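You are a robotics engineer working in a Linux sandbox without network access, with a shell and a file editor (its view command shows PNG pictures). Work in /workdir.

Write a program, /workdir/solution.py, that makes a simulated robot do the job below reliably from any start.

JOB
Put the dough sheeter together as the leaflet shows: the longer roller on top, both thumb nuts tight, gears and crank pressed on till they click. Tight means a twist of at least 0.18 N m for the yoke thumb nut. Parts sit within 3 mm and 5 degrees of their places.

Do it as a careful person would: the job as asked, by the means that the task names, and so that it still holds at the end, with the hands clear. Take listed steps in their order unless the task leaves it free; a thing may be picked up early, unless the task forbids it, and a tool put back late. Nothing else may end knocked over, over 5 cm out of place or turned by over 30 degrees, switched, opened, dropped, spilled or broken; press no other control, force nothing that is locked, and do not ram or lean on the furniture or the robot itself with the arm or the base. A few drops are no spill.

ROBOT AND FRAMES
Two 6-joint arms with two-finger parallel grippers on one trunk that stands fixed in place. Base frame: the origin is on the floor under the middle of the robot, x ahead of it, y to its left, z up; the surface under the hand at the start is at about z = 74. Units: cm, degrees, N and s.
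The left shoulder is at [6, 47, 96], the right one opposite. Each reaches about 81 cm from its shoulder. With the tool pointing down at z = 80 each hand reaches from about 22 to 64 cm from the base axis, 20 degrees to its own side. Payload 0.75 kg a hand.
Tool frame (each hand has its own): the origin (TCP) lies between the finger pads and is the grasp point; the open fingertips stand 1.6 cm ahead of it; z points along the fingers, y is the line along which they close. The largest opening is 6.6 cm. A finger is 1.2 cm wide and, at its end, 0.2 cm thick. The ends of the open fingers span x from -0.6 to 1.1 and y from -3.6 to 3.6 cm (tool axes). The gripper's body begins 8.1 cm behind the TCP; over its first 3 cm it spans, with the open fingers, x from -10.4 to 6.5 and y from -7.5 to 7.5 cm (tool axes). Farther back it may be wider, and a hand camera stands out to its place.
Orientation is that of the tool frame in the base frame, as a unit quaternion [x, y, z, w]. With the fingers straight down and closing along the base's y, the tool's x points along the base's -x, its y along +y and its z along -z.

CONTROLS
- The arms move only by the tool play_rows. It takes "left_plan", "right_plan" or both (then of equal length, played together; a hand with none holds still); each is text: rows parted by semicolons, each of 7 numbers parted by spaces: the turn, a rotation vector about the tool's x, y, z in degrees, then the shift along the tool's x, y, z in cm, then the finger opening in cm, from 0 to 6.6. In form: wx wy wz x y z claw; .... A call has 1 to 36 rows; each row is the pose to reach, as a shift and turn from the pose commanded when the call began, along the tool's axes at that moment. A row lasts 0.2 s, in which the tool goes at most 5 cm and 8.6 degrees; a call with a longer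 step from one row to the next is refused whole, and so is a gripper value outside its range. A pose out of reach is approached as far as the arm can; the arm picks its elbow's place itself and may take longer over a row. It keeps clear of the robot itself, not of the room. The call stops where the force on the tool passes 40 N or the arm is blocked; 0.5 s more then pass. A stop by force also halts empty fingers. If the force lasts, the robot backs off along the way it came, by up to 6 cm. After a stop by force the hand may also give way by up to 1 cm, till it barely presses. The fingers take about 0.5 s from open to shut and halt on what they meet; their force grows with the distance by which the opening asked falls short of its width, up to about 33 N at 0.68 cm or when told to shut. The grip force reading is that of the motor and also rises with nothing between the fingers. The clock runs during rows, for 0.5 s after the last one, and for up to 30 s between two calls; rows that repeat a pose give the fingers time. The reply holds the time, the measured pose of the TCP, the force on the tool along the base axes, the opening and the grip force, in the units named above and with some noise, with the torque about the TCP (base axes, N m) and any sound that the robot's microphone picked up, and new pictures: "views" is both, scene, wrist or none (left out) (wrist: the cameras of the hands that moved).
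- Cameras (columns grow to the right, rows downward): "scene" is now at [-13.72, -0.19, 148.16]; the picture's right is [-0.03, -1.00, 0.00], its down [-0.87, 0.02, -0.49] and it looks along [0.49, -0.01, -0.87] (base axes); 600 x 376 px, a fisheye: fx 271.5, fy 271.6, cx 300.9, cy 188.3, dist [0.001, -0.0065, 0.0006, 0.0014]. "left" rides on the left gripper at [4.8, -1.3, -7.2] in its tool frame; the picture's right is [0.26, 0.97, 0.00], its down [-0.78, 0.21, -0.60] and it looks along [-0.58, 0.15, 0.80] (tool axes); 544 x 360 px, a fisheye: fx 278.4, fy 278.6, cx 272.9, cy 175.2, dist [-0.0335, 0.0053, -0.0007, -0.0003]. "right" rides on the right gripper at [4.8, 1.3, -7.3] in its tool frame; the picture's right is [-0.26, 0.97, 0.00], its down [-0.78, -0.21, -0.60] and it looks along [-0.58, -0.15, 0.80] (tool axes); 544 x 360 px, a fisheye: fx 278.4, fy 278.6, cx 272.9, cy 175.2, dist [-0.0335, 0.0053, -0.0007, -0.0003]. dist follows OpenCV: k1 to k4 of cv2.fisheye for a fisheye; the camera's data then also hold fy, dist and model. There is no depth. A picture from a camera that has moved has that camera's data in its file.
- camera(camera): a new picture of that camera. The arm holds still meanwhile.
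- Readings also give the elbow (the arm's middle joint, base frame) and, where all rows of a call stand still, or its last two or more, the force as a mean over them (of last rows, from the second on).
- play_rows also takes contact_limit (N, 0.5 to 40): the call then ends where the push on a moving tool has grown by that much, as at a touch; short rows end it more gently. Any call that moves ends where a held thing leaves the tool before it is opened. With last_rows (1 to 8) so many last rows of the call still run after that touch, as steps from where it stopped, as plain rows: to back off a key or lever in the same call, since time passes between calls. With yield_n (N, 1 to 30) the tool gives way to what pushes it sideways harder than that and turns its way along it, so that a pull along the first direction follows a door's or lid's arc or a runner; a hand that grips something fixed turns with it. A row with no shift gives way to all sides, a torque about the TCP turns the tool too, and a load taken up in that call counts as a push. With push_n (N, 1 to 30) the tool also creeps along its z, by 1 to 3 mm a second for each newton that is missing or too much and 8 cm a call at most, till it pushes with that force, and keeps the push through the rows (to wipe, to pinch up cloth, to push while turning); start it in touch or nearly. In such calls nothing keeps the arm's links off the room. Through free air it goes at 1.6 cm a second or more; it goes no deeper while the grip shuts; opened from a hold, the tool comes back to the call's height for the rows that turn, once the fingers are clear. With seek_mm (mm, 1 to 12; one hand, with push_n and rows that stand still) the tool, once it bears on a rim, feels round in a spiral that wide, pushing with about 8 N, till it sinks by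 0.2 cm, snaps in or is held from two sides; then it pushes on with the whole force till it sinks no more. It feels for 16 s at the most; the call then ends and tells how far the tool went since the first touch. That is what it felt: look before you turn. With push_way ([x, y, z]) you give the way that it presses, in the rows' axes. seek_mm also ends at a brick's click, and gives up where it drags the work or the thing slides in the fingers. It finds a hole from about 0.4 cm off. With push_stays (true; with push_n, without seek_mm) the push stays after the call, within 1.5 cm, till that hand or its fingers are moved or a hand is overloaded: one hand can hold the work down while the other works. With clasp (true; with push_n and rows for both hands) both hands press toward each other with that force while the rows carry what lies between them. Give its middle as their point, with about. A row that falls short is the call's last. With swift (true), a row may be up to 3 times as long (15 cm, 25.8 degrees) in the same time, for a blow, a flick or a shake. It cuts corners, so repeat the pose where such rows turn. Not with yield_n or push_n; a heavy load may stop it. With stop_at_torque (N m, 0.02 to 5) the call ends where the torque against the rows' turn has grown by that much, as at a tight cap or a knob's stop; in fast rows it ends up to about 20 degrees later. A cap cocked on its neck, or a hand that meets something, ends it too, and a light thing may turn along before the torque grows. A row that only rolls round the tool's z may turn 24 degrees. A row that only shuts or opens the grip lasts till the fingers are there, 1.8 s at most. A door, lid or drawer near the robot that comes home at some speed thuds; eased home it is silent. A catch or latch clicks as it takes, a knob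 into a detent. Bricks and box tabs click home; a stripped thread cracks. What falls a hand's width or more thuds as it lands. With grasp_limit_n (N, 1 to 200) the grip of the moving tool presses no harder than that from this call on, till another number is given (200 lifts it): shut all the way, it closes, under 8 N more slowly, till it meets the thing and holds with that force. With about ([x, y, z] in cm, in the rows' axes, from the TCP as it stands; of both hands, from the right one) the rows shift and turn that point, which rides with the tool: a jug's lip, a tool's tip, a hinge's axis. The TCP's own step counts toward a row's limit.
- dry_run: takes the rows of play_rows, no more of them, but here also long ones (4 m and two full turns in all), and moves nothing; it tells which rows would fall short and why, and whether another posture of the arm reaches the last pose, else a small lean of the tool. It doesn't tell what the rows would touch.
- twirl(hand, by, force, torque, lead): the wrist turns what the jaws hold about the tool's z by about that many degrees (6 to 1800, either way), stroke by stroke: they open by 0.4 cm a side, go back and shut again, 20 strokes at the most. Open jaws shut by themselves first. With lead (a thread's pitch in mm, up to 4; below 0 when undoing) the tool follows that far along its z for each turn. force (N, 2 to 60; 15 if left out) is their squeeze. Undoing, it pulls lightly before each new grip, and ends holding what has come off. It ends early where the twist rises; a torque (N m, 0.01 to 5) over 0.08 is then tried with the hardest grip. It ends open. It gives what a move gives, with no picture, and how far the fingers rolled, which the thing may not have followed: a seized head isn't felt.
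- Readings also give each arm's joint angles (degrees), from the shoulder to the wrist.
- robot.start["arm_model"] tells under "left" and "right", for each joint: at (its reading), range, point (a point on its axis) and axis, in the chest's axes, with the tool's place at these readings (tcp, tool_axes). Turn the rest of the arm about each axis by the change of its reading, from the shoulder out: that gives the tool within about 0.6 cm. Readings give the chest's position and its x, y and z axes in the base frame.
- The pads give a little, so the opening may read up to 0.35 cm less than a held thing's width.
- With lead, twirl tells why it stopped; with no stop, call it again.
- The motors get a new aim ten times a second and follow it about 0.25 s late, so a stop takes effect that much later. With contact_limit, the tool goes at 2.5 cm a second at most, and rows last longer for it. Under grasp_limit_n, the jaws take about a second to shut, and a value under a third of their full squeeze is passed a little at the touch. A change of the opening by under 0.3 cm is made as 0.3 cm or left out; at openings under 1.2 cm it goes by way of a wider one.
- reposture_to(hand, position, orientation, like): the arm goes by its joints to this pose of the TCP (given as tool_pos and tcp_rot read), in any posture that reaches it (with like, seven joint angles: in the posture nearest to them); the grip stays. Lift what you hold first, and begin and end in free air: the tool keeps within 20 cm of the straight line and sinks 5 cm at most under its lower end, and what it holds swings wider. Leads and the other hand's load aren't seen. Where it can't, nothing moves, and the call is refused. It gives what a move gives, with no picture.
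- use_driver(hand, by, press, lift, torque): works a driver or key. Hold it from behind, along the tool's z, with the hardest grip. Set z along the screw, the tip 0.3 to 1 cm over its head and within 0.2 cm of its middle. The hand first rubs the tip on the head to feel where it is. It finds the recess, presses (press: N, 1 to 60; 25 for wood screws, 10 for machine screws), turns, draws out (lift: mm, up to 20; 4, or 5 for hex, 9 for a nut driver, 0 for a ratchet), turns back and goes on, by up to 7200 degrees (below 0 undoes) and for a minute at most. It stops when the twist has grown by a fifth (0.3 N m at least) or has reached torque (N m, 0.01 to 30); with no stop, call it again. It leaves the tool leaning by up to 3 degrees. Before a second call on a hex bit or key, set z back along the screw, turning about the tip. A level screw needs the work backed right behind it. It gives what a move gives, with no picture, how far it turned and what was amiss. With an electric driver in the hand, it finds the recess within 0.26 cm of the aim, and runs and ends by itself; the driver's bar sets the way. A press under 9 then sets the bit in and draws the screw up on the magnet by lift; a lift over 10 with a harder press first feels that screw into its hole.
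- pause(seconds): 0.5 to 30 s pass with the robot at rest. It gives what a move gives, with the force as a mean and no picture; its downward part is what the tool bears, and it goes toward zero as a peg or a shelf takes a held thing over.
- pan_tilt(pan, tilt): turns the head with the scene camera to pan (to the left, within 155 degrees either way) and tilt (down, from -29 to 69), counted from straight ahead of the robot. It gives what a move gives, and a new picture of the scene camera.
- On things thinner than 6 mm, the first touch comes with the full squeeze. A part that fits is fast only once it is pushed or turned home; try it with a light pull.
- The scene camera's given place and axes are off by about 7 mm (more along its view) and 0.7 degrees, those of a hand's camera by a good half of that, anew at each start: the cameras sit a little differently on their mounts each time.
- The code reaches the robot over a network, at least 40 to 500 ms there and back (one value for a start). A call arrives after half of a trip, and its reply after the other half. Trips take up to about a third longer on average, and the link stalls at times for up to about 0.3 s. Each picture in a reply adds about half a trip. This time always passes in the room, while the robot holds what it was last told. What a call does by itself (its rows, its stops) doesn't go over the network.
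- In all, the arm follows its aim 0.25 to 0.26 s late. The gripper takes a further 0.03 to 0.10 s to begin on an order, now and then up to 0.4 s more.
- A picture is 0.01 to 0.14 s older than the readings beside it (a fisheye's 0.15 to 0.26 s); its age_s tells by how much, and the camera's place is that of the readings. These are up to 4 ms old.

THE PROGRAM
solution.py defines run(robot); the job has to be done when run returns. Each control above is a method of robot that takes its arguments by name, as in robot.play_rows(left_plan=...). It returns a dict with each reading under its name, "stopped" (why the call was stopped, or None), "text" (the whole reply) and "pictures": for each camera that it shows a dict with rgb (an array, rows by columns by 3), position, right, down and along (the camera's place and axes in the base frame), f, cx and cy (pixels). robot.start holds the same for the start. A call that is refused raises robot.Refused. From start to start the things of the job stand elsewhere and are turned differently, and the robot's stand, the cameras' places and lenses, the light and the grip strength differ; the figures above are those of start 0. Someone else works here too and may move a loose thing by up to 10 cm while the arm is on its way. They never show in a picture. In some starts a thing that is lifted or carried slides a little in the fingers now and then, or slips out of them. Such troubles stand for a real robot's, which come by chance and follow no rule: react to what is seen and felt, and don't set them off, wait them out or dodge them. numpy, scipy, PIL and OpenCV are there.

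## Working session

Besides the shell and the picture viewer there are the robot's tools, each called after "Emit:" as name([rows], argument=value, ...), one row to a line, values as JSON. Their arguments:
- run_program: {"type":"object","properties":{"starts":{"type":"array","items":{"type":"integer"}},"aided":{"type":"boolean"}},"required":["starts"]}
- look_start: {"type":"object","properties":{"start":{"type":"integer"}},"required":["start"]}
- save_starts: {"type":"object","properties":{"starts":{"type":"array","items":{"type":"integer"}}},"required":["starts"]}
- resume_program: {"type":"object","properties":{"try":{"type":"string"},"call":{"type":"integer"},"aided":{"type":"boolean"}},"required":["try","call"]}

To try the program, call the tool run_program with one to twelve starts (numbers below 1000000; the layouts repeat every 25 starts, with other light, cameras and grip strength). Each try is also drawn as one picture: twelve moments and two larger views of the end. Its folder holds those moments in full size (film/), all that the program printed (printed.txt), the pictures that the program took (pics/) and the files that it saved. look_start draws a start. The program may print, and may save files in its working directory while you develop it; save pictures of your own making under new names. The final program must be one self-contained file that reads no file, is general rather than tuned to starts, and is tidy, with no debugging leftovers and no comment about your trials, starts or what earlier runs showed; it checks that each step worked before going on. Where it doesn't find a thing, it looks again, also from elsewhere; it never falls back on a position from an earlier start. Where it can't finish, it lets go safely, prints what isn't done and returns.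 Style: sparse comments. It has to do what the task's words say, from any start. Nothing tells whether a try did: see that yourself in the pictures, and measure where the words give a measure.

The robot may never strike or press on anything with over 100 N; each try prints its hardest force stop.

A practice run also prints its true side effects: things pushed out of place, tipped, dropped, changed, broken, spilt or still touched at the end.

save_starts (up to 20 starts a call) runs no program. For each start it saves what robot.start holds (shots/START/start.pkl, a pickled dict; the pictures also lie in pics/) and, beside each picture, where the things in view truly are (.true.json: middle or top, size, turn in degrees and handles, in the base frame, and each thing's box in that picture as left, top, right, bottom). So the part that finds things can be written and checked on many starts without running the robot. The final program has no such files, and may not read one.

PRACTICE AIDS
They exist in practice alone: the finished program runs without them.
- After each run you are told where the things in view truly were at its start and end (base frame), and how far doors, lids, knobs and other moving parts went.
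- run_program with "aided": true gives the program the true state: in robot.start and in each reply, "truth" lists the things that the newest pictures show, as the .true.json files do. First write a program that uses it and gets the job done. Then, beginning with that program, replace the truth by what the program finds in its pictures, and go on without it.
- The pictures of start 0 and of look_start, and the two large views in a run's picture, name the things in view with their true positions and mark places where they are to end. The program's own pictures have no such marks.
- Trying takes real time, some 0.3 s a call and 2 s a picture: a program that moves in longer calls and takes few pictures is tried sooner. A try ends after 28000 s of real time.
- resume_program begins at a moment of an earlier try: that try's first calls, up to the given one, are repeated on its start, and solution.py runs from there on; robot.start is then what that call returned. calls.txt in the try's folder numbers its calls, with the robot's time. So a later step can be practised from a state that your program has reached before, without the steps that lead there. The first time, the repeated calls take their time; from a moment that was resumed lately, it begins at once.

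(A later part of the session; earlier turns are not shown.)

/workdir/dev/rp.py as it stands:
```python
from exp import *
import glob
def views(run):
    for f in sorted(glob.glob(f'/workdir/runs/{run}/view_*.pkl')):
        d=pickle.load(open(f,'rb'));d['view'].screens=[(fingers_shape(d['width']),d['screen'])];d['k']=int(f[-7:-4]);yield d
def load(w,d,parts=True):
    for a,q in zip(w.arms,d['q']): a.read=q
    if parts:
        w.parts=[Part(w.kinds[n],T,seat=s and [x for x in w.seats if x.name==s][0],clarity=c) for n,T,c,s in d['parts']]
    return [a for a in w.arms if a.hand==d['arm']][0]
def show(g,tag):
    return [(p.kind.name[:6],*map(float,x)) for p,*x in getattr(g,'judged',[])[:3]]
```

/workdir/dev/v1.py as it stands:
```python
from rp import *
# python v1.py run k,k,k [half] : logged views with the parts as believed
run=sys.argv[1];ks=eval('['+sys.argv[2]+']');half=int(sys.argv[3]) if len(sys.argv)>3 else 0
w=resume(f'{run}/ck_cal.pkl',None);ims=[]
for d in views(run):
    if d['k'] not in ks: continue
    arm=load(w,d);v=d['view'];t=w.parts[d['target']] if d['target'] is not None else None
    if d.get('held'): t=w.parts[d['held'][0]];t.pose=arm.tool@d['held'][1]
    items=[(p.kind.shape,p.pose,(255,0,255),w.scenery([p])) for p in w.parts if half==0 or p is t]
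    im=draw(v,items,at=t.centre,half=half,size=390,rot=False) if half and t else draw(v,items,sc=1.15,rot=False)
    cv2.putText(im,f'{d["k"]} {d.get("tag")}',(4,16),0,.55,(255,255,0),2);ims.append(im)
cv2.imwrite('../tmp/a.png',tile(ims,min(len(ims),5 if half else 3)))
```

Emit:
run_program(starts=[185,186,187,188,189,190,191,192,193,194,195,196])

```text
start 185: the program ran to its end; ended at 2172 s after 903 calls; force stops 0; side effects: none; picture: runs/063_start185/film.png
truly, at the start (base frame, cm): brass bottom bearing middle [29.5, 24.8, 74.7], turned 178.0 degrees; brass bottom bearing middle [32.9, 15.5, 74.7], turned -16.0 degrees; white middle bearing middle [40.5, 26.7, 75.9], turned 54.0 degrees; white middle bearing middle [34.2, 20.8, 75.9], turned -91.0 degrees; black top bearing middle [30.3, 48.7, 75.7], turned -140.0 degrees; black top bearing middle [66.7, 25.5, 75.7], turned -170.0 degrees; lower sheeter roller middle [49.2, 36.3, 76.6], turned -9.0 degrees; upper sheeter roller middle [56.7, 34.5, 76.6], turned 171.0 degrees; green sheeter yoke middle [32.5, -12.3, 74.5], turned 118.0 degrees; green sheeter yoke middle [59.6, -14.1, 74.5], turned 79.0 degrees; yoke thumb nut middle [28.4, -20.0, 74.6], turned 28.0 degrees; yoke thumb nut middle [66.4, -26.6, 74.6], turned 0.0 degrees; white sheeter gear middle [32.1, 3.0, 75.1], turned -77.0 degrees; red sheeter gear middle [48.4, -27.5, 75.1], turned -153.0 degrees; sheeter crank middle [46.5, -13.6, 75.0], turned -9.0 degrees; roller rest middle [53.2, 36.7, 74.7], turned -99.0 degrees
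truly, at the end (base frame, cm): black top bearing middle [45.0, 12.5, 87.0], turned 90.0 degrees; black top bearing middle [45.0, -2.4, 87.0], turned -90.0 degrees; lower sheeter roller middle [45.0, 4.1, 81.6], turned 0.0 degrees; upper sheeter roller middle [45.0, 3.3, 85.3], turned -180.0 degrees; green sheeter yoke middle [44.9, 12.4, 89.3], turned -90.0 degrees; green sheeter yoke middle [45.1, -2.3, 89.3], turned 90.0 degrees; yoke thumb nut middle [42.3, 12.4, 90.4], turned 109.0 degrees; yoke thumb nut middle [42.3, -2.4, 90.4], turned 91.0 degrees; white sheeter gear middle [45.0, -4.7, 81.6], turned -180.0 degrees; red sheeter gear middle [45.0, -4.8, 85.3], turned -180.0 degrees; sheeter crank middle [45.0, -8.9, 82.3], turned 177.0 degrees; roller rest middle [52.9, 36.7, 74.7], turned -99.0 degrees
SETBACK right bottom bearing  7 (right hand): the force on the tool changed by as much as was asked call 116
SETBACK right bottom bearing m stopped: stopped in row 6 (right hand): the held thing left the tool call 130
  swing -0.19
DONE
t 2172.4 cpu 139 views 112 MB 221

start 186: the program ran to its end; ended at 1443 s after 544 calls; force stops 0; side effects: none; picture: runs/063_start186/film.png
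truly, at the start (base frame, cm): brass bottom bearing middle [49.4, 11.5, 74.7], turned 56.0 degrees; brass bottom bearing middle [23.9, 18.5, 74.7], turned 42.0 degrees; white middle bearing middle [25.2, -4.6, 75.9], turned 27.0 degrees; white middle bearing middle [28.3, 49.9, 75.9], turned 99.0 degrees; black top bearing middle [24.2, 31.5, 75.7], turned -140.0 degrees; black top bearing middle [22.3, 49.2, 75.7], turned -20.0 degrees; lower sheeter roller middle [34.2, 32.5, 76.6], turned 7.0 degrees; upper sheeter roller middle [41.9, 32.7, 76.6], turned -173.0 degrees; green sheeter yoke middle [23.7, 3.8, 74.5], turned 168.0 degrees; green sheeter yoke middle [51.4, -39.6, 74.5], turned -21.0 degrees; yoke thumb nut middle [47.4, -15.9, 74.6], turned -91.0 degrees; yoke thumb nut middle [55.5, -18.7, 74.6], turned -79.0 degrees; white sheeter gear middle [41.6, -26.1, 75.1], turned -81.0 degrees; red sheeter gear middle [38.9, -40.3, 75.1], turned 145.0 degrees; sheeter crank middle [34.3, -15.5, 75.0], turned 53.0 degrees; roller rest middle [37.9, 33.9, 74.7], turned -83.0 degrees
truly, at the end (base frame, cm): black top bearing middle [35.0, 12.5, 87.0], turned -90.0 degrees; black top bearing middle [35.0, -2.4, 87.0], turned -90.0 degrees; lower sheeter roller middle [35.0, 4.1, 81.6], turned 0.0 degrees; upper sheeter roller middle [35.0, 3.3, 85.3], turned -180.0 degrees; green sheeter yoke middle [34.9, 12.4, 89.3], turned 90.0 degrees; green sheeter yoke middle [35.0, -2.3, 89.3], turned 90.0 degrees; yoke thumb nut middle [32.3, 12.4, 90.4], turned 24.0 degrees; yoke thumb nut middle [32.3, -2.4, 90.4], turned 18.0 degrees; white sheeter gear middle [35.0, -4.8, 81.6], turned 180.0 degrees; red sheeter gear middle [35.0, -4.8, 85.3], turned -180.0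 degrees; sheeter crank middle [35.0, -8.9, 82.3], turned 179.0 degrees; roller rest middle [37.8, 33.9, 74.7], turned -83.0 degrees
  swing -0.82
DONE
t 1442.9 cpu 106 views 100 MB 210

start 187: the program ran to its end; ended at 1690 s after 702 calls; force stops 0; side effects: none; picture: runs/063_start187/film.png
truly, at the start (base frame, cm): brass bottom bearing middle [30.8, 32.1, 74.7], turned -144.0 degrees; brass bottom bearing middle [28.7, -17.1, 74.7], turned 92.0 degrees; white middle bearing middle [23.8, 18.4, 75.9], turned 89.0 degrees; white middle bearing middle [40.6, 40.9, 75.9], turned 124.0 degrees; black top bearing middle [24.1, 39.0, 75.7], turned 105.0 degrees; black top bearing middle [28.0, 11.9, 75.7], turned 9.0 degrees; lower sheeter roller middle [44.4, 22.4, 76.6], turned -13.0 degrees; upper sheeter roller middle [51.7, 20.0, 76.6], turned 167.0 degrees; green sheeter yoke middle [46.2, -33.5, 74.5], turned -148.0 degrees; green sheeter yoke middle [57.3, -44.2, 74.5], turned 129.0 degrees; yoke thumb nut middle [68.5, -38.8, 74.6], turned 19.0 degrees; white sheeter gear middle [22.3, -3.2, 75.1], turned 7.0 degrees; red sheeter gear middle [56.3, -27.9, 75.1], turned 74.0 degrees; sheeter crank middle [44.8, -23.7, 75.0], turned -179.0 degrees; roller rest middle [48.4, 22.5, 74.7], turned -103.0 degrees
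truly, at the end (base frame, cm): white middle bearing middle [40.0, -12.4, 83.5], turned 90.0 degrees; black top bearing middle [40.0, -12.4, 87.0], turned -90.0 degrees; black top bearing middle [40.0, 2.5, 87.0], turned -90.0 degrees; lower sheeter roller middle [40.0, -5.9, 81.6], turned -180.0 degrees; upper sheeter roller middle [40.0, -6.7, 85.3], turned -180.0 degrees; green sheeter yoke middle [40.0, 2.4, 89.3], turned 91.0 degrees; green sheeter yoke middle [40.1, -12.3, 89.3], turned 90.0 degrees; yoke thumb nut middle [37.3, -12.4, 90.4], turned 114.0 degrees; yoke thumb nut middle [37.3, 2.4, 90.4], turned -16.0 degrees; white sheeter gear middle [40.0, -14.7, 81.6], turned 0.0 degrees; red sheeter gear middle [40.0, -14.7, 85.3], turned -180.0 degrees; sheeter crank middle [40.0, -18.9, 82.3], turned 176.0 degrees
SETBACK right bottom bearing the bottom bearing is not gripped as meant call 119
  swing 0.18
DONE
t 1689.6 cpu 118 views 109 MB 216

start 188: the program ran to its end; ended at 1656 s after 627 calls; force stops 0; side effects: none; picture: runs/063_start188/film.png
truly, at the start (base frame, cm): brass bottom bearing middle [30.8, 2.7, 74.7], turned -111.0 degrees; brass bottom bearing middle [42.8, 12.1, 74.7], turned -123.0 degrees; white middle bearing middle [60.4, 11.8, 75.9], turned 72.0 degrees; white middle bearing middle [65.6, 26.4, 75.9], turned -37.0 degrees; black top bearing middle [39.3, -0.7, 75.7], turned -146.0 degrees; black top bearing middle [41.0, 35.0, 75.7], turned 36.0 degrees; lower sheeter roller middle [48.8, 30.7, 76.6], turned 4.0 degrees; upper sheeter roller middle [56.5, 30.6, 76.6], turned -176.0 degrees; green sheeter yoke middle [48.9, -16.4, 74.5], turned -110.0 degrees; green sheeter yoke middle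 [40.0, -31.9, 74.5], turned -79.0 degrees; yoke thumb nut middle [38.6, -21.7, 74.6], turned -138.0 degrees; yoke thumb nut middle [37.2, -11.6, 74.6], turned 158.0 degrees; white sheeter gear middle [34.5, -38.6, 75.1], turned -134.0 degrees; red sheeter gear middle [62.1, -19.4, 75.1], turned 141.0 degrees; sheeter crank middle [59.3, -32.4, 75.0], turned -169.0 degrees; roller rest middle [52.5, 32.0, 74.7], turned -86.0 degrees
truly, at the end (base frame, cm): brass bottom bearing middle [50.0, 7.4, 80.9], turned -90.0 degrees; brass bottom bearing middle [50.0, -7.4, 80.9], turned -90.0 degrees; white middle bearing middle [50.0, -7.4, 83.5], turned 90.0 degrees; white middle bearing middle [50.0, 7.4, 83.5], turned 90.0 degrees; black top bearing middle [50.0, -7.4, 87.0], turned -90.0 degrees; black top bearing middle [50.0, 7.4, 87.0], turned -90.0 degrees; lower sheeter roller middle [50.0, -1.0, 81.6], turned 0.0 degrees; upper sheeter roller middle [50.0, -1.8, 85.3], turned 180.0 degrees; green sheeter yoke middle [50.1, -7.4, 89.3], turned 90.0 degrees; green sheeter yoke middle [50.0, 7.4, 89.3], turned 90.0 degrees; yoke thumb nut middle [47.3, -7.4, 90.4], turned 3.0 degrees; yoke thumb nut middle [47.3, 7.4, 90.4], turned -154.0 degrees; white sheeter gear middle [49.9, -9.9, 81.6], turned 0.0 degrees; red sheeter gear middle [50.0, -9.9, 85.3], turned 180.0 degrees; sheeter crank middle [50.1, -14.0, 82.3], turned 0.0 degrees; roller rest middle [52.5, 31.9, 74.7], turned -86.0 degrees
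  swing 28.18
  swing 27.72
  swing 17.96
  swing 2.81
DONE
t 1655.9 cpu 121 views 103 MB 215

start 189: the program ran to its end; ended at 2213 s after 868 calls; force stops 0; side effects: none; picture: runs/063_start189/film.png
truly, at the start (base frame, cm): brass bottom bearing middle [33.3, -15.1, 74.7], turned 67.0 degrees; brass bottom bearing middle [54.7, 19.5, 74.7], turned 14.0 degrees; white middle bearing middle [33.5, 33.0, 75.9], turned 42.0 degrees; white middle bearing middle [35.8, 40.3, 75.9], turned -34.0 degrees; black top bearing middle [39.0, 20.7, 75.7], turned 104.0 degrees; black top bearing middle [59.8, 21.3, 75.7], turned -11.0 degrees; lower sheeter roller middle [48.9, 37.1, 76.6], turned 6.0 degrees; upper sheeter roller middle [56.6, 37.2, 76.6], turned -174.0 degrees; green sheeter yoke middle [63.8, 5.0, 74.5], turned 8.0 degrees; green sheeter yoke middle [66.7, -28.5, 74.5], turned 32.0 degrees; yoke thumb nut middle [59.1, -17.0, 74.6], turned 129.0 degrees; yoke thumb nut middle [59.7, -3.5, 74.6], turned 23.0 degrees; white sheeter gear middle [28.9, -29.7, 75.1], turned 151.0 degrees; red sheeter gear middle [48.8, -9.0, 75.1], turned 10.0 degrees; sheeter crank middle [50.7, -29.1, 75.0], turned 10.0 degrees
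truly, at the end (base frame, cm): black top bearing middle [45.0, 12.5, 87.0], turned 90.0 degrees; black top bearing middle [45.0, -2.4, 87.0], turned 90.0 degrees; lower sheeter roller middle [44.9, 4.1, 81.6], turned 180.0 degrees; upper sheeter roller middle [44.9, 3.3, 85.3], turned 180.0 degrees; green sheeter yoke middle [45.1, 12.3, 89.3], turned -90.0 degrees; green sheeter yoke middle [45.0, -2.5, 89.3], turned 90.0 degrees; yoke thumb nut middle [42.3, 12.4, 90.4], turned 164.0 degrees; yoke thumb nut middle [42.3, -2.4, 90.4], turned -42.0 degrees; white sheeter gear middle [44.9, -4.7, 81.6], turned 0.0 degrees; red sheeter gear middle [44.9, -4.7, 85.3], turned 180.0 degrees; sheeter crank middle [44.9, -8.9, 82.3], turned 6.0 degrees; roller rest middle [52.5, 38.5, 74.7], turned -84.0 degrees
SETBACK right bottom bearing  7 (right hand): the force on the tool changed by as much as was asked call 108
  push yoke [63.57  4.68 74.5 ] 7.84 True ('left', array([ 0.02, -8.17]), array([65.31, -2.58, 74.5 ])) call 274
  efforts inf inf
  push yoke [63.57  4.68 74.5 ] 10.64 False ('left', array([ 0.79, -9.99]), array([64.39, -4.08, 74.5 ])) call 340
  efforts 57.22 inf
  push yoke [63.57  4.68 74.5 ] 7.86 True ('right', array([-0.59,  5.61]), array([62.75,  9.54, 74.5 ])) call 350
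  efforts inf 6.12
  push yoke [63.57  4.68 74.5 ] 8.56 False ('right', array([-1.88,  5.89]), array([63.41,  9.95, 74.5 ])) call 392
  efforts 37.57 39.46
  push yoke [63.52  4.81 74.5 ] 6.03 False ('right', array([-0.68,  5.  ]), array([63.7,  8.8, 74.5])) call 403
  efforts 40.01 35.7
  swing -0.43
DONE
t 2213.3 cpu 218 views 133 MB 215

start 190: the program ran to its end; ended at 1559 s after 669 calls; force stops 0; side effects: none; picture: runs/063_start190/film.png
truly, at the start (base frame, cm): brass bottom bearing middle [26.4, 0.1, 74.7], turned 89.0 degrees; brass bottom bearing middle [43.7, 15.0, 74.7], turned -13.0 degrees; white middle bearing middle [31.7, 17.6, 75.9], turned 160.0 degrees; white middle bearing middle [58.1, 18.3, 75.9], turned 11.0 degrees; black top bearing middle [30.4, 29.6, 75.7], turned 46.0 degrees; black top bearing middle [29.4, 41.1, 75.7], turned 78.0 degrees; lower sheeter roller middle [42.9, 30.8, 76.6], turned 8.0 degrees; upper sheeter roller middle [50.6, 31.1, 76.6], turned -172.0 degrees; green sheeter yoke middle [41.5, -40.0, 74.5], turned 166.0 degrees; green sheeter yoke middle [24.7, -38.0, 74.5], turned -101.0 degrees; yoke thumb nut middle [52.2, -36.0, 74.6], turned 67.0 degrees; yoke thumb nut middle [46.3, -15.1, 74.6], turned -163.0 degrees; white sheeter gear middle [53.6, -20.1, 75.1], turned -27.0 degrees; red sheeter gear middle [28.0, -23.7, 75.1], turned 15.0 degrees; sheeter crank middle [64.9, -25.0, 75.0], turned 39.0 degrees; roller rest middle [46.6, 32.2, 74.7], turned -82.0 degrees
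truly, at the end (base frame, cm): black top bearing middle [40.0, 7.5, 87.0], turned -90.0 degrees; black top bearing middle [40.0, -7.4, 87.0], turned -90.0 degrees; lower sheeter roller middle [40.0, -0.9, 81.6], turned 0.0 degrees; upper sheeter roller middle [40.0, -1.7, 85.3], turned -180.0 degrees; green sheeter yoke middle [40.0, 7.5, 89.3], turned 90.0 degrees; green sheeter yoke middle [40.0, -7.3, 89.3], turned 90.0 degrees; yoke thumb nut middle [37.3, -7.4, 90.4], turned 150.0 degrees; yoke thumb nut middle [37.3, 7.4, 90.4], turned 141.0 degrees; white sheeter gear middle [40.0, -9.7, 81.6], turned -180.0 degrees; red sheeter gear middle [40.0, -9.7, 85.3], turned -180.0 degrees; sheeter crank middle [39.9, -13.9, 82.3], turned 179.0 degrees; roller rest middle [46.6, 32.2, 74.7], turned -83.0 degrees
SETBACK right bottom bearing the bottom bearing is not gripped as meant call 85
SETBACK left yoke m stopped: stopped in row 6 (right hand): the held thing left the tool call 256
  swing -0.54
DONE
t 1558.5 cpu 99 views 99 MB 220

start 191: the program ran to its end; ended at 3089 s after 1082 calls; force stops 0; side effects: none; picture: runs/063_start191/film.png
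truly, at the start (base frame, cm): brass bottom bearing middle [55.9, 23.0, 74.7], turned -98.0 degrees; brass bottom bearing middle [58.3, 36.2, 74.7], turned 122.0 degrees; white middle bearing middle [72.3, 43.0, 75.9], turned 4.0 degrees; white middle bearing middle [61.1, 29.6, 75.9], turned 92.0 degrees; black top bearing middle [32.2, 10.6, 75.7], turned 25.0 degrees; black top bearing middle [42.0, 20.8, 75.7], turned -35.0 degrees; lower sheeter roller middle [39.6, 39.3, 76.6], turned -13.0 degrees; upper sheeter roller middle [46.9, 36.8, 76.6], turned 166.0 degrees; green sheeter yoke middle [67.2, -35.2, 74.5], turned 43.0 degrees; yoke thumb nut middle [51.1, -11.7, 74.6], turned -40.0 degrees; yoke thumb nut middle [63.3, -6.2, 74.6], turned 92.0 degrees; white sheeter gear middle [57.5, -26.5, 75.1], turned 103.0 degrees; red sheeter gear middle [32.5, -31.9, 75.1], turned 112.0 degrees; sheeter crank middle [33.4, -17.8, 75.0], turned -145.0 degrees; roller rest middle [43.5, 39.3, 74.7], turned -104.0 degrees
truly, at the end (base frame, cm): black top bearing middle [45.0, -2.4, 87.0], turned 90.0 degrees; black top bearing middle [45.0, 12.5, 87.0], turned 90.0 degrees; lower sheeter roller middle [45.0, 4.1, 81.6], turned 0.0 degrees; upper sheeter roller middle [45.0, 3.3, 85.3], turned 180.0 degrees; green sheeter yoke middle [45.0, -2.4, 89.3], turned 88.0 degrees; green sheeter yoke middle [45.0, 12.4, 89.3], turned 90.0 degrees; yoke thumb nut middle [42.3, -2.4, 90.4], turned 150.0 degrees; yoke thumb nut middle [42.3, 12.4, 90.4], turned 97.0 degrees; white sheeter gear middle [45.0, -4.8, 81.6], turned 180.0 degrees; red sheeter gear middle [44.9, -4.8, 85.3], turned 0.0 degrees; sheeter crank middle [44.9, -8.9, 82.3], turned 179.0 degrees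; roller rest middle [43.3, 39.3, 74.7], turned -104.0 degrees
  push yoke [59.05  5.79 74.5 ] 7.58 True ('right', array([1.49, 3.86]), array([59.78,  9.15, 74.5 ])) call 264
  efforts inf 38.52
  push yoke [59.05  5.79 74.5 ] 9.56 False ('right', array([2.67, 3.73]), array([60.96,  9.43, 74.5 ])) call 288
  efforts 47.91 46.42
  push yoke [60.88  9.06 74.5 ] 3.76 False ('right', array([1.38, 1.86]), array([61.47, 10.42, 74.5 ])) call 295
  efforts 44.73 42.45
  push yoke [61.02  9.57 74.5 ] 2.43 False ('right', array([0.43, 1.44]), array([61.28, 10.61, 74.5 ])) call 306
  efforts 45.37 41.63
  push yoke [60.93  9.64 74.5 ] 2.19 False ('right', array([0.34, 1.46]), array([61.36, 10.57, 74.5 ])) call 317
  efforts 44.84 41.86
  push yoke [61.14 10.13 74.5 ] 1.97 False ('right', array([0.7 , 1.33]), array([61.51, 10.93, 74.5 ])) call 324
  efforts 50.93 41.52
  push yoke [61.36 10.54 74.5 ] 11.7 True ('left', array([-0.62,  7.49]), array([62.74, 15.43, 74.5 ])) call 330
  efforts 49.02 42.12
  push yoke [61.36 10.54 74.5 ] 14.25 False ('left', array([-6.98,  8.56]), array([55.87, 18.04, 74.5 ])) call 359
  efforts 48.0 1.16
SETBACK left thumb nut  stopped: stopped in row 19 (right hand): the held thing left the tool call 437
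SETBACK right thumb nut the right thumb nut spins freely and has to be turned over call 839
SETBACK right thumb nut rm stopped: stopped in row 8 (left hand): the held thing left the tool call 840
SETBACK white gear  stopped: stopped in row 25 (right hand): the held thing left the tool call 999
  swing -0.8
DONE
t 3088.5 cpu 343 views 180 MB 222

start 192: the program ran to its end; ended at 1799 s after 680 calls; force stops 0; side effects: none; picture: runs/063_start192/film.png
truly, at the start (base frame, cm): brass bottom bearing middle [31.2, -10.9, 74.7], turned 119.0 degrees; brass bottom bearing middle [53.9, -17.5, 74.7], turned 91.0 degrees; white middle bearing middle [53.8, 0.8, 75.9], turned -113.0 degrees; white middle bearing middle [31.4, 5.2, 75.9], turned -19.0 degrees; black top bearing middle [36.8, 5.8, 75.7], turned 9.0 degrees; black top bearing middle [29.8, -5.6, 75.7], turned -99.0 degrees; lower sheeter roller middle [44.0, 19.4, 76.6], turned -2.0 degrees; upper sheeter roller middle [51.6, 18.5, 76.6], turned 178.0 degrees; green sheeter yoke middle [41.7, -28.7, 74.5], turned -92.0 degrees; green sheeter yoke middle [22.9, -13.1, 74.5], turned 168.0 degrees; yoke thumb nut middle [35.7, -57.2, 74.6], turned 26.0 degrees; yoke thumb nut middle [54.5, -29.8, 74.6], turned -71.0 degrees; white sheeter gear middle [45.6, -35.8, 75.1], turned -53.0 degrees; red sheeter gear middle [48.1, -57.0, 75.1], turned 14.0 degrees; sheeter crank middle [33.8, -39.1, 75.0], turned -63.0 degrees; roller rest middle [47.8, 20.3, 74.7], turned -92.0 degrees
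truly, at the end (base frame, cm): brass bottom bearing middle [40.0, -2.5, 80.9], turned -90.0 degrees; white middle bearing middle [40.0, -2.5, 83.5], turned -90.0 degrees; black top bearing middle [40.0, -17.5, 87.0], turned 90.0 degrees; lower sheeter roller middle [40.0, -10.9, 81.6], turned 0.0 degrees; upper sheeter roller middle [39.9, -11.7, 85.3], turned -180.0 degrees; green sheeter yoke middle [39.9, -17.5, 89.3], turned -90.0 degrees; green sheeter yoke middle [40.0, -2.6, 89.3], turned 90.0 degrees; yoke thumb nut middle [37.3, -2.6, 90.4], turned -4.0 degrees; yoke thumb nut middle [37.3, -17.4, 90.4], turned 22.0 degrees; red sheeter gear middle [40.0, -19.7, 85.3], turned 180.0 degrees; sheeter crank middle [39.9, -23.9, 82.3], turned 180.0 degrees
  swing -2.11
DONE
t 1799.2 cpu 133 views 101 MB 215

start 193: the program ran to its end; ended at 1427 s after 484 calls; force stops 1, the hardest at 40 N; side effects: none; picture: runs/063_start193/film.png
truly, at the start (base frame, cm): brass bottom bearing middle [48.0, 31.5, 74.7], turned -74.0 degrees; brass bottom bearing middle [38.9, -5.6, 74.7], turned -67.0 degrees; white middle bearing middle [36.8, 6.1, 75.9], turned 37.0 degrees; white middle bearing middle [47.4, 6.1, 75.9], turned -66.0 degrees; black top bearing middle [38.5, 26.4, 75.7], turned 96.0 degrees; black top bearing middle [61.3, 3.2, 75.7], turned -46.0 degrees; lower sheeter roller middle [53.6, 18.8, 76.6], turned -1.0 degrees; upper sheeter roller middle [61.3, 17.9, 76.6], turned 179.0 degrees; green sheeter yoke middle [55.6, -32.4, 74.5], turned 173.0 degrees; green sheeter yoke middle [42.4, -42.7, 74.5], turned 122.0 degrees; yoke thumb nut middle [45.0, -34.3, 74.6], turned -36.0 degrees; yoke thumb nut middle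 [73.1, -38.7, 74.6], turned 62.0 degrees; white sheeter gear middle [37.1, -22.4, 75.1], turned -120.0 degrees; red sheeter gear middle [37.8, -35.7, 75.1], turned 94.0 degrees
truly, at the end (base frame, cm): 
SETBACK right top bearing m stopped: stopped in row 14 (left hand): the held thing left the tool call 301
SETBACK right top bearing the right top bearing does not go down call 351
SETBACK right top bearing the right top bearing does not go down call 377
SETBACK right top bearing the right top bearing does not go down call 403
SETBACK right top bearing the right top bearing does not go down call 428
SETBACK right top bearing the right top bearing does not go down call 454
SETBACK right top bearing the right top bearing does not go down call 476
FAILED Setback('the right top bearing does not go down') call 476
t 1427.1 cpu 128 views 111 MB 220

start 194: the program ran to its end; ended at 1861 s after 783 calls; force stops 0; side effects: none; picture: runs/063_start194/film.png
truly, at the start (base frame, cm): brass bottom bearing middle [56.2, 4.7, 74.7], turned -104.0 degrees; brass bottom bearing middle [28.6, 28.0, 74.7], turned 116.0 degrees; white middle bearing middle [22.6, -8.9, 75.9], turned -23.0 degrees; white middle bearing middle [46.2, 6.3, 75.9], turned 123.0 degrees; black top bearing middle [37.5, 18.2, 75.7], turned 88.0 degrees; black top bearing middle [24.1, 1.8, 75.7], turned 155.0 degrees; lower sheeter roller middle [46.7, 22.7, 76.6], turned -2.0 degrees; upper sheeter roller middle [54.4, 21.8, 76.6], turned 178.0 degrees; green sheeter yoke middle [33.1, -24.5, 74.5], turned 96.0 degrees; green sheeter yoke middle [33.9, -41.2, 74.5], turned 52.0 degrees; yoke thumb nut middle [45.6, -32.6, 74.6], turned 166.0 degrees; yoke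 thumb nut middle [47.8, -43.3, 74.6], turned 17.0 degrees; white sheeter gear middle [38.9, 5.9, 75.1], turned -41.0 degrees; red sheeter gear middle [55.1, -18.8, 75.1], turned -75.0 degrees; sheeter crank middle [65.2, -49.3, 75.0], turned -1.0 degrees; roller rest middle [50.6, 23.6, 74.7], turned -92.0 degrees
truly, at the end (base frame, cm): black top bearing middle [40.0, -17.4, 87.0], turned -90.0 degrees; black top bearing middle [40.0, -2.5, 87.0], turned 90.0 degrees; lower sheeter roller middle [40.0, -10.9, 81.6], turned 0.0 degrees; upper sheeter roller middle [40.0, -11.7, 85.3], turned -180.0 degrees; green sheeter yoke middle [40.0, -2.6, 89.3], turned 91.0 degrees; green sheeter yoke middle [39.9, -17.4, 89.3], turned 90.0 degrees; yoke thumb nut middle [37.3, -17.4, 90.4], turned -123.0 degrees; yoke thumb nut middle [37.3, -2.6, 90.4], turned 5.0 degrees; white sheeter gear middle [40.0, -19.7, 81.6], turned 0.0 degrees; sheeter crank middle [40.0, -23.9, 82.3], turned 179.0 degrees
SETBACK left top bearing m stopped: stopped in row 6 (right hand): the held thing left the tool call 304
SETBACK right yoke m stopped: stopped in row 8 (right hand): the held thing left the tool call 384
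  swing -0.88
DONE
t 1860.8 cpu 157 views 136 MB 215

start 195: the program ran to its end; ended at 1526 s after 599 calls; force stops 0; side effects: none; picture: runs/063_start195/film.png
truly, at the start (base frame, cm): brass bottom bearing middle [33.0, 32.3, 74.7], turned -170.0 degrees; brass bottom bearing middle [58.9, 3.9, 74.7], turned 21.0 degrees; white middle bearing middle [28.1, 9.4, 75.9], turned -5.0 degrees; white middle bearing middle [50.0, 13.6, 75.9], turned -89.0 degrees; black top bearing middle [24.8, 40.5, 75.7], turned 24.0 degrees; black top bearing middle [40.5, 13.9, 75.7], turned -107.0 degrees; lower sheeter roller middle [45.9, 30.4, 76.6], turned -10.0 degrees; upper sheeter roller middle [53.3, 28.3, 76.6], turned 170.0 degrees; green sheeter yoke middle [25.9, -17.9, 74.5], turned 94.0 degrees; green sheeter yoke middle [42.3, -17.2, 74.5], turned 131.0 degrees; yoke thumb nut middle [46.4, -40.5, 74.6], turned -149.0 degrees; white sheeter gear middle [25.4, -6.0, 75.1], turned 161.0 degrees; red sheeter gear middle [37.3, -42.6, 75.1], turned 47.0 degrees; sheeter crank middle [45.5, -32.0, 75.0], turned -68.0 degrees
truly, at the end (base frame, cm): black top bearing middle [40.0, 7.5, 87.0], turned -90.0 degrees; black top bearing middle [40.0, -7.4, 87.0], turned -90.0 degrees; lower sheeter roller middle [40.0, -0.9, 81.6], turned 0.0 degrees; upper sheeter roller middle [40.0, -1.7, 85.3], turned 180.0 degrees; green sheeter yoke middle [40.1, 7.4, 89.3], turned -90.0 degrees; green sheeter yoke middle [40.1, -7.4, 89.3], turned 90.0 degrees; yoke thumb nut middle [37.3, -7.4, 90.4], turned -128.0 degrees; yoke thumb nut middle [37.3, 7.4, 90.4], turned -20.0 degrees; white sheeter gear middle [40.0, -9.7, 81.6],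 turned 180.0 degrees; red sheeter gear middle [40.0, -9.7, 85.3], turned 180.0 degrees; sheeter crank middle [40.0, -13.9, 82.3], turned 3.0 degrees; roller rest middle [49.7, 30.6, 74.7], turned -101.0 degrees
  swing 0.07
DONE
t 1526.3 cpu 109 views 105 MB 221

start 196: the program ran to its end; ended at 1571 s after 626 calls; force stops 0; side effects: none; picture: runs/063_start196/film.png
truly, at the start (base frame, cm): brass bottom bearing middle [41.9, -4.1, 74.7], turned 62.0 degrees; brass bottom bearing middle [31.3, -16.0, 74.7], turned 170.0 degrees; white middle bearing middle [25.1, -28.8, 75.9], turned -76.0 degrees; black top bearing middle [30.8, -2.0, 75.7], turned -20.0 degrees; black top bearing middle [59.0, 16.9, 75.7], turned -67.0 degrees; lower sheeter roller middle [42.6, 10.7, 76.6], turned 14.0 degrees; upper sheeter roller middle [50.2, 11.9, 76.6], turned -166.0 degrees; green sheeter yoke middle [48.8, -40.6, 74.5], turned -72.0 degrees; green sheeter yoke middle [57.9, -32.4, 74.5], turned -56.0 degrees; yoke thumb nut middle [27.2, -48.1, 74.6], turned 97.0 degrees; yoke thumb nut middle [38.9, -56.7, 74.6], turned -112.0 degrees; white sheeter gear middle [24.3, -6.3, 75.1], turned -75.0 degrees; red sheeter gear middle [37.6, -47.4, 75.1], turned -102.0 degrees; sheeter crank middle [51.9, -60.3, 75.0], turned 49.0 degrees; roller rest middle [46.0, 12.6, 74.7], turned -76.0 degrees; dough sheeter leaflet middle [77.3, -14.3, 87.3], turned -102.0 degrees
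truly, at the end (base frame, cm): brass bottom bearing middle [40.0, -12.6, 80.9], turned -90.0 degrees; white middle bearing middle [40.0, -12.6, 83.5], turned -90.0 degrees; black top bearing middle [40.0, -27.4, 87.0], turned -90.0 degrees; lower sheeter roller middle [40.0, -20.9, 81.6], turned 0.0 degrees; upper sheeter roller middle [40.0, -21.7, 85.3], turned -180.0 degrees; green sheeter yoke middle [40.0, -27.4, 89.3], turned -89.0 degrees; green sheeter yoke middle [40.1, -12.6, 89.3], turned -90.0 degrees; yoke thumb nut middle [37.3, -27.4, 90.4], turned -179.0 degrees; yoke thumb nut middle [37.3, -12.6, 90.4], turned -42.0 degrees; white sheeter gear middle [40.0, -29.8, 81.6], turned 0.0 degrees; red sheeter gear middle [40.0, -29.8, 85.3], turned 0.0 degrees; sheeter crank middle [39.9, -33.9, 82.3], turned 179.0 degrees
  swing -0.99
DONE
t 1571.2 cpu 122 views 104 MB 217
```

```bash
cd /workdir; cp tmp/final_v2.py solution.py; sed -n '/checkpoint s7/,$p' runs/063_start193/log.txt | uniq | cut -c1-190 | head -90
```

```text
== checkpoint s7 after call 293
right top bearing cost 18.17 left relay [61.26  3.13 75.7 ] t 921.3 call 293
  [view 78 table]
  hover [ 0.05 -0.03 -0.01 -0.03 -0.03 -0.35] 13.63 16
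  at part [ 0.01  0.03 -0.02  0.54 -0.08  0.03] open 6.0
  width 3.47 of 3.6 z [ 0.49 -0.5  -0.71] [0.5 0.8 2. ]
  [view 79 hold]
  hold  [-0.03 -0.   -0.   -0.04 -0.01 -0.  ] q 0.72 | loose [-0.03 -0.   -0.01 -0.13 -0.07 -0.04] 0.72
SETBACK right top bearing m stopped: stopped in row 14 (left hand): the held thing left the tool call 301
right top bearing cost 35.94 left relay [59.67  6.23 75.15] t 956.0 call 306
  [view 81 table]
  hover [ 0.03  0.03 -0.   -0.    0.03  0.53] 9.87 16
  at part [-0.02  0.04  0.08 -0.25 -0.08 -0.04] open 6.0
  width 3.37 of 3.6 z [ 0.35 -0.62 -0.7 ] [-0.6  0.7  0. ]
  [view 82 hold]
  hold  [-0.01  0.05 -0.02  0.24  0.27 -0.82] q 0.46 | loose [ 0.01 -0.05 -0.07  2.47  0.6   0.03] 0.5
  laid [37.26 -0.96 75.15] [ 0.   -0.08  0.04 -0.19 -0.07 -0.1 ] [-2.8  3.5  3.5]
  [view 83 table]
right top bearing cost 17.71 left relay [37.01 -2.68 75.14] t 992.2 call 320
  [view 84 table]
  hover [-0.03  0.01 -0.    0.    0.01 -0.52] 12.27 16
  at part [ 0.12 -0.01  0.    0.12 -0.09  0.05] open 6.0
  width 3.36 of 3.6 z [-0.13 -0.7  -0.7 ] [-0.5  0.2  0.8]
  [view 85 hold]
  hold  [-0.16 -0.02 -0.   -0.1   0.05  0.64] q 0.6 | loose [-0.18 -0.02  0.02 -0.22 -0.25  0.77] 0.61
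  laid [36.99 -3.42 74.  ] [-0.02 -0.    0.04 -0.11  0.19  0.34] [-3.   2.8  4.4]
  [view 86 table]
right top bearing cost 0.06 right direct [36.98 -3.48 75.7 ] t 1024.1 call 333
  [view 87 table]
  hover [  0.03  -0.04   0.     0.05  -0.07 179.93] 11.48 16
  at part [-0.12  0.04  0.03 -0.15 -0.1   0.5 ] open 4.7
  width 2.23 of 2.3 z [ 0.14  0.   -0.99] [-1.3 -1.7  0.8]
  [view 88 hold]
  hold  [0.13 0.   0.01 0.22 0.13 0.45] q 0.69 | loose [ 0.13 -0.    0.03  0.52  0.45  0.65] 0.69
  [view 89 hold]
  hold  [-0.    0.    0.01  0.2  -0.07  0.19] q 0.64 | loose [-0.01 -0.    0.02  0.5  -0.23  0.33] 0.64
  frame [ 0.05 -0.04  0.03 -0.04 -0.03  0.04] q 0.71 239.89
  short -0.0 z [ 0.13 -0.01 -0.99] right
  lined up [ 0.04 -0.01  3.79 -0.02 -0.11 -0.  ]
  feel 3.5 left 2.9 [-0.08 -0.04  2.9  -0.   -0.05 -0.13] [1.6 0.7 2.1]
  feel 1.7 left 1.26 [-0.03 -0.02  1.26 -1.18 -0.38  0.27] [1.8 3.1 2.1]
SETBACK right top bearing the right top bearing does not go down call 351
  laid [ 50.69 -30.96  74.  ] [-0.07 -0.02 -0.   -0.14  0.11  0.16] [ 0.9 -1.2  6.5]
  [view 90 table]
right top bearing cost 0.06 right direct [ 50.6  -30.96  75.7 ] t 1094.9 call 359
  [view 91 table]
  hover [-0.01 -0.06 -0.   -0.03 -0.05 -0.59] 11.81 16
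  at part [-0.07 -0.04 -0.02 -0.    0.23  0.23] open 4.7
  width 2.23 of 2.3 z [ 0.03  0.13 -0.99] [1.4 0.6 9.6]
  [view 92 hold]
  hold  [-0.05  0.    0.01  0.18 -0.16  0.26] q 0.68 | loose [-0.07 -0.01  0.06  0.41 -0.45  0.33] 0.68
  [view 93 hold]
  hold  [ 0.   -0.01  0.01  0.13 -0.11 -0.06] q 0.67 | loose [-0.01 -0.01  0.03  0.33 -0.38 -0.03] 0.67
  frame [ 0.04  0.01  0.03  0.1  -0.08  0.18] q 0.72 170.08
  short -0.0 z [ 0.13  0.01 -0.99] right
  lined up [ 0.07  0.13  3.99  0.35 -0.53  0.11]
  feel 3.5 left 2.9 [-0.05 -0.1   2.9  -0.07  0.05 -0.31] [0.3 0.  0.8]
  feel 1.7 left 1.27 [-0.06 -0.08  1.27 -1.29 -0.39  0.07] [1.4 1.  1.5]
SETBACK right top bearing the right top bearing does not go down call 377
  laid [ 35.47 -11.64  74.  ] [-0.15 -0.09  0.   -0.07  0.14  0.28] [-3.1 -3.5  4.5]
  [view 94 table]
right top bearing cost 2.38 right direct [ 35.33 -11.7   75.7 ] t 1155.9 call 385
  [view 95 table]
  hover [-0.07  0.07 -0.   -0.09  0.01 -0.19] 12.4 16
  at part [-0.08 -0.12  0.05  0.18 -0.22  0.05] open 4.7
  width 2.23 of 2.3 z [ 0.52 -0.33 -0.79] [ 0.4 -0.3  4.4]
  [view 96 hold]
  hold  [-0.08 -0.    0.02  0.36 -0.06  0.25] q 0.65 | loose [-0.12 -0.02  0.1   0.58  0.    0.39] 0.67
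  [view 97 hold]
  hold  [ 0.05  0.01  0.02  0.08 -0.05 -0.37] q 0.56 | loose [ 0.07 -0.03  0.25  0.2   5.13  0.4 ] 0.67
  frame [0.   0.03 0.02 0.07 0.08 0.26] q 0.69 112.97
  short -0.0 z [ 0.61  0.   -0.79] right
  lined up [-0.01 -0.01  3.85 -0.08 -0.13  0.05]
  feel 3.5 left 2.98 [ 0.15 -0.09  2.98  0.2  -0.12 -0.15] [1.7 0.1 2.2]
  feel 1.7 left 1.72 [ 0.08  0.    1.72 -0.96 -0.83 -0.19] [-1.3 -0.9  8.6]
  feel 1.7 left 1.38 [-0.01 -0.12  1.38 -0.74 -0.3  -0.09] [ 7.9  6.1 -2.4]
SETBACK right top bearing the right top bearing does not go down call 403
  laid [ 49.53 -30.52  74.  ] [-0.03 -0.06  0.16  0.08  0.02  0.05] [-5.8 -1.8  5.8]
  [view 98 table]
right top bearing cost 2.42 right direct [ 49.46 -30.53  75.7 ] t 1223.8 call 411
  [view 99 table]
  hover [-0.03  0.06  0.   -0.04  0.01  0.28] 11.79 16
  at part [-0.03 -0.07  0.01 -0.2   0.36 -0.03] open 4.7
  width 2.23 of 2.3 z [-0.46  0.4  -0.79] [-1.   0.3  0.9]
  [view 100 hold]
  hold  [ 0.01  0.01 -0.    0.06  0.03  0.45] q 0.67 | loose [-0.02 -0.    0.07  0.33 -0.77  0.56] 0.69
  [view 101 hold]
  hold  [-0.01  0.01  0.    0.03 -0.09  0.21] q 0.64 | loose [-0.02 -0.    0.02  0.27 -0.39  0.5 ] 0.64
  frame [0.04 0.01 0.03 0.06 0.   0.08] q 0.72 232.71
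  short -0.0 z [ 0.61  0.   -0.79] right
```

View /workdir/runs/063_start193/film.png

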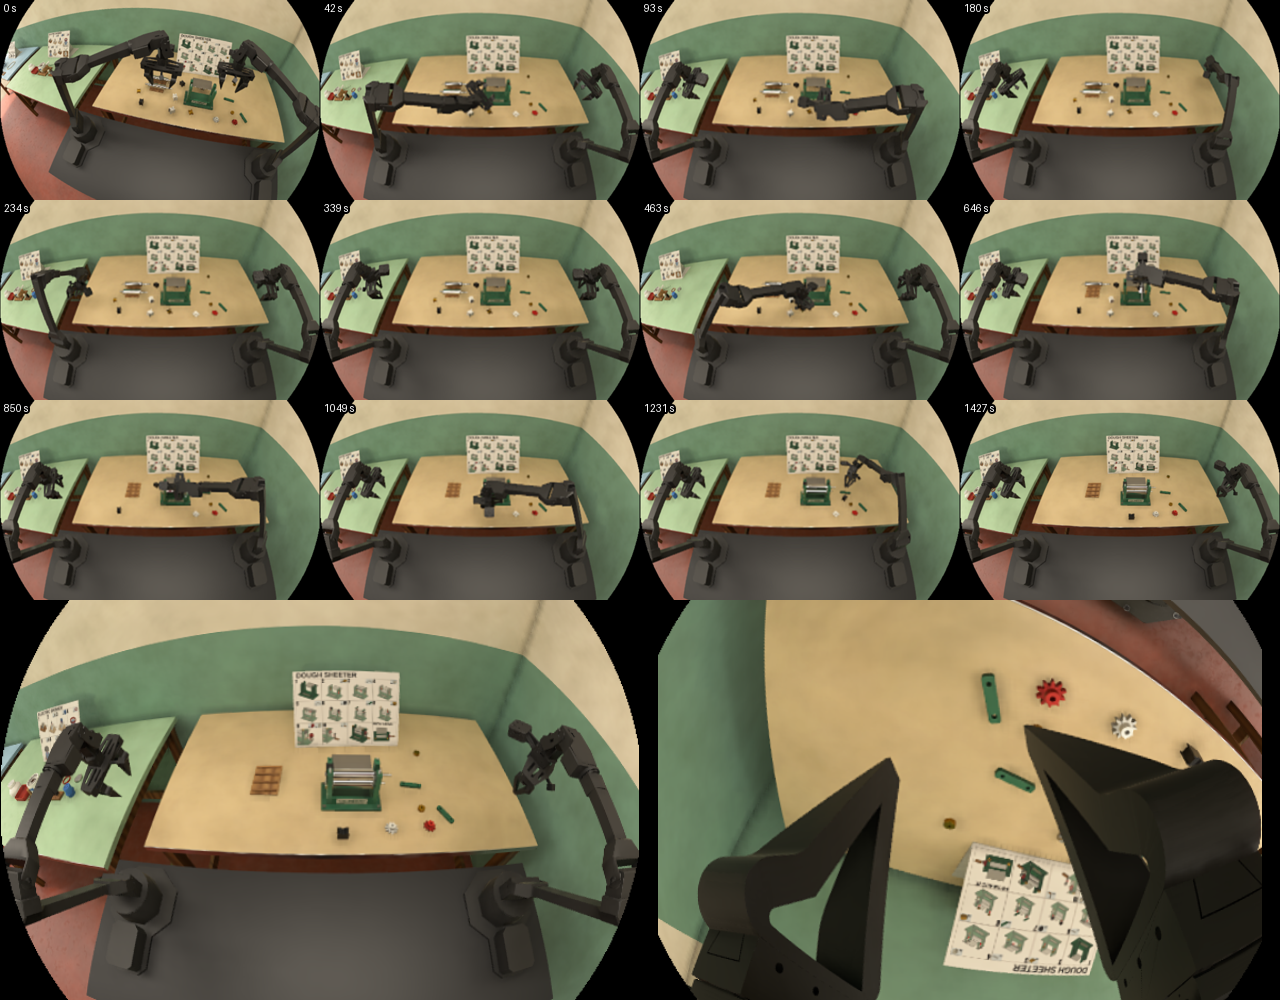

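```bash
cd /workdir; grep -A40 -E "^--- (347|348|349|350|351) " runs/063_start193/replies.txt | grep -E "^--- (34[6-9]|35[012])|right_tool_pos|right_wrist_force|stopped|heard|right_width" | cut -c1-170 | head -40; sed -n '/checkpoint s5/,/checkpoint s7/p' runs/063_start193/log.txt | uniq | cut -c1-190 | grep -v "hold\|view\|hover"; cd dev; python v1.py 063_start193 77,89,93,97,101
```

```text
--- 347 play_rows {'right_plan': '-0.0710 -0.1178 -0.0458 -0.0853 0.0232 0.2250 0.0000;-0.0710 ... 0.2831 -0.0802 0.9260 0.0000;0.1593 -0.3757 0.1009 -0.3045 -0.0835 1.03
right_tool_pos: [49.4, -17.24, 91.97]
right_wrist_force: [1.6, 0.7, 2.1]
right_width: 2.23
--- 348 play_rows {'right_plan': '0.1871 0.7725 0.1298 0.3483 -0.0611 -0.4349 0.0000;-0.1100 1 ... 0.4283 -0.0223 0.0957 0.0000;-1.1884 0.9793 -0.1899 0.4170 -0.0028 0.32
right_tool_pos: [49.42, -17.16, 91.28]
right_wrist_force: [-2.7, -2.0, -0.1]
right_width: 2.23
--- 349 play_rows {'right_plan': '-0.1776 -0.5323 -0.0255 -0.3190 0.1151 0.2381 0.0000;-0.2717 ... -0.5024 0.3629 1.3406 0.0000;-0.5737 -0.8075 0.0065 -0.5276 0.3676 1.47
right_tool_pos: [49.42, -17.14, 90.33]
right_wrist_force: [1.8, 3.1, 2.1]
right_width: 2.23
--- 350 play_rows {'right_plan': '0.8049 0.1196 -0.4109 -0.1162 -0.2844 0.0286 0.0000;1.1897 - ... .2474 -0.3042 1.0295 0.0000;1.7669 -0.2000 -0.0922 -0.2804 -0.3088 1.27
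right_tool_pos: [49.47, -17.2, 89.6]
right_wrist_force: [-2.8, -2.6, 15.6]
right_width: 2.23
--- 351 play_rows {'right_plan': '-0.0707 0.2733 0.0062 0.1336 0.0744 -0.5644 0.0000;-0.0777 0 ... .0320 -0.0065 0.2016 0.0000;0.0089 -0.0029 -0.0222 -0.0726 -0.0249 0.39
right_tool_pos: [49.46, -17.17, 89.58]
right_wrist_force: [-3.5, -1.6, 16.8]
right_width: 2.23
--- 352 play_rows {'right_plan': '1.1834 1.8734 0.3237 0.7529 -0.1774 -2.2481 0.0000;1.5464 2. ... 2 1.6081 0.0358 -7.9761 0.0000;1.2142 1.9822 0.5122 1.6081 0.0358 -7.97
right_tool_pos: [49.53, -17.2, 94.45]
right_wrist_force: [0.0, -0.1, -2.3]
right_width: 2.23
== checkpoint s5 after call 239
upper roller cost 25.45 left relay [61.37 17.87 76.58] t 764.4 call 239
  at part [ 0.07  0.04  0.05  0.15 -0.21  0.05] open 6.0
  width 3.53 of 3.6 z [ 0.11 -0.5  -0.86] [-3.8  1.3  2.4]
  heave [17.02 57.75 57.19 33.79 54.31 86.05] [17.02 57.75 46.19 30.27 63.64 92.85] [ 17.02  57.75  58.06  36.33 101.77  88.95] [11.35 10.23]
  laid [34.28 -3.64 75.81] [-0.01 -0.02  0.    0.02  0.07 -0.12] [-3.4  3.3  1.7]
upper roller cost 0.01 right direct [34.27 -5.5  75.8 ] t 814.6 call 254
  at part [-0.08  0.01  0.03 -0.07  0.    0.39] open 6.0
  width 3.54 of 3.6 z [ 0.13 -0.02 -0.99] [-1.7 -1.7  5.2]
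  frame [-0.07 -0.07  0.02  0.    0.1  -0.02] q 0.73 243.07
  short -0.0 z [ 0.7  -0.02 -0.71] right
  lined up [ 0.05  0.38  2.38  2.88 -0.19  0.18]
  feel 2.05 left 1.41 [ 0.07  0.24  1.41  2.94  0.   -0.36] [-0.7 -1.3  0. ]
  feel 1.4 left 1.02 [-0.12 -0.08  1.02  3.22  0.04  0.28] [ 2.9  5.5 -3.9]
  feel 1.4 left 0.75 [-0.19 -0.05  0.75  3.02 -0.08  1.11] [-2.9 -1.6 -2.3]
  down 0.02 [ 0.1   0.04  0.02  0.19 -0.13 -0.  ] [-3.4 -3.8  1. ]
  frame [-0.05 -0.04  0.04 -0.02  0.05 -0.01] q 0.71 256.41
  seated 0.56 35.11 0.87 short 0.02 tilt 0.82
== checkpoint s6 after call 274
left top bearing cost 3.86 left direct [38.64 26.47 75.7 ] t 862.9 call 274
  at part [ 0.1  -0.02  0.02 -0.18 -0.38  0.05] open 4.7
  width 2.23 of 2.3 z [-0.79 -0.09 -0.61] [ 2.3 -0.9 -0.6]
  frame [ 0.02 -0.03  0.   -0.04  0.02 -0.01] q 0.69 88.33
  short -0.0 z [ 0.79 -0.   -0.61] left
  lined up [ 0.04  0.04  3.88 -0.05 -0.15  0.29]
  feel 3.5 left 2.96 [0.03 0.03 2.96 0.02 0.04 0.07] [ 0.1 -0.2  1.9]
  feel 1.7 left 1.22 [-0.    0.1   1.22  0.94 -0.24  0.12] [ 0.8 -0.4  2.7]
  down 0.06 [ 0.09  0.02  0.06  0.13 -0.59  0.23] [-3.   0.9  6.8]
  frame [ 0.01 -0.01  0.    0.01  0.06 -0.03] q 0.7 103.37
  seated 0.75 43.92 0.88 short 0.04 tilt 0.26
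== checkpoint s7 after call 293
```

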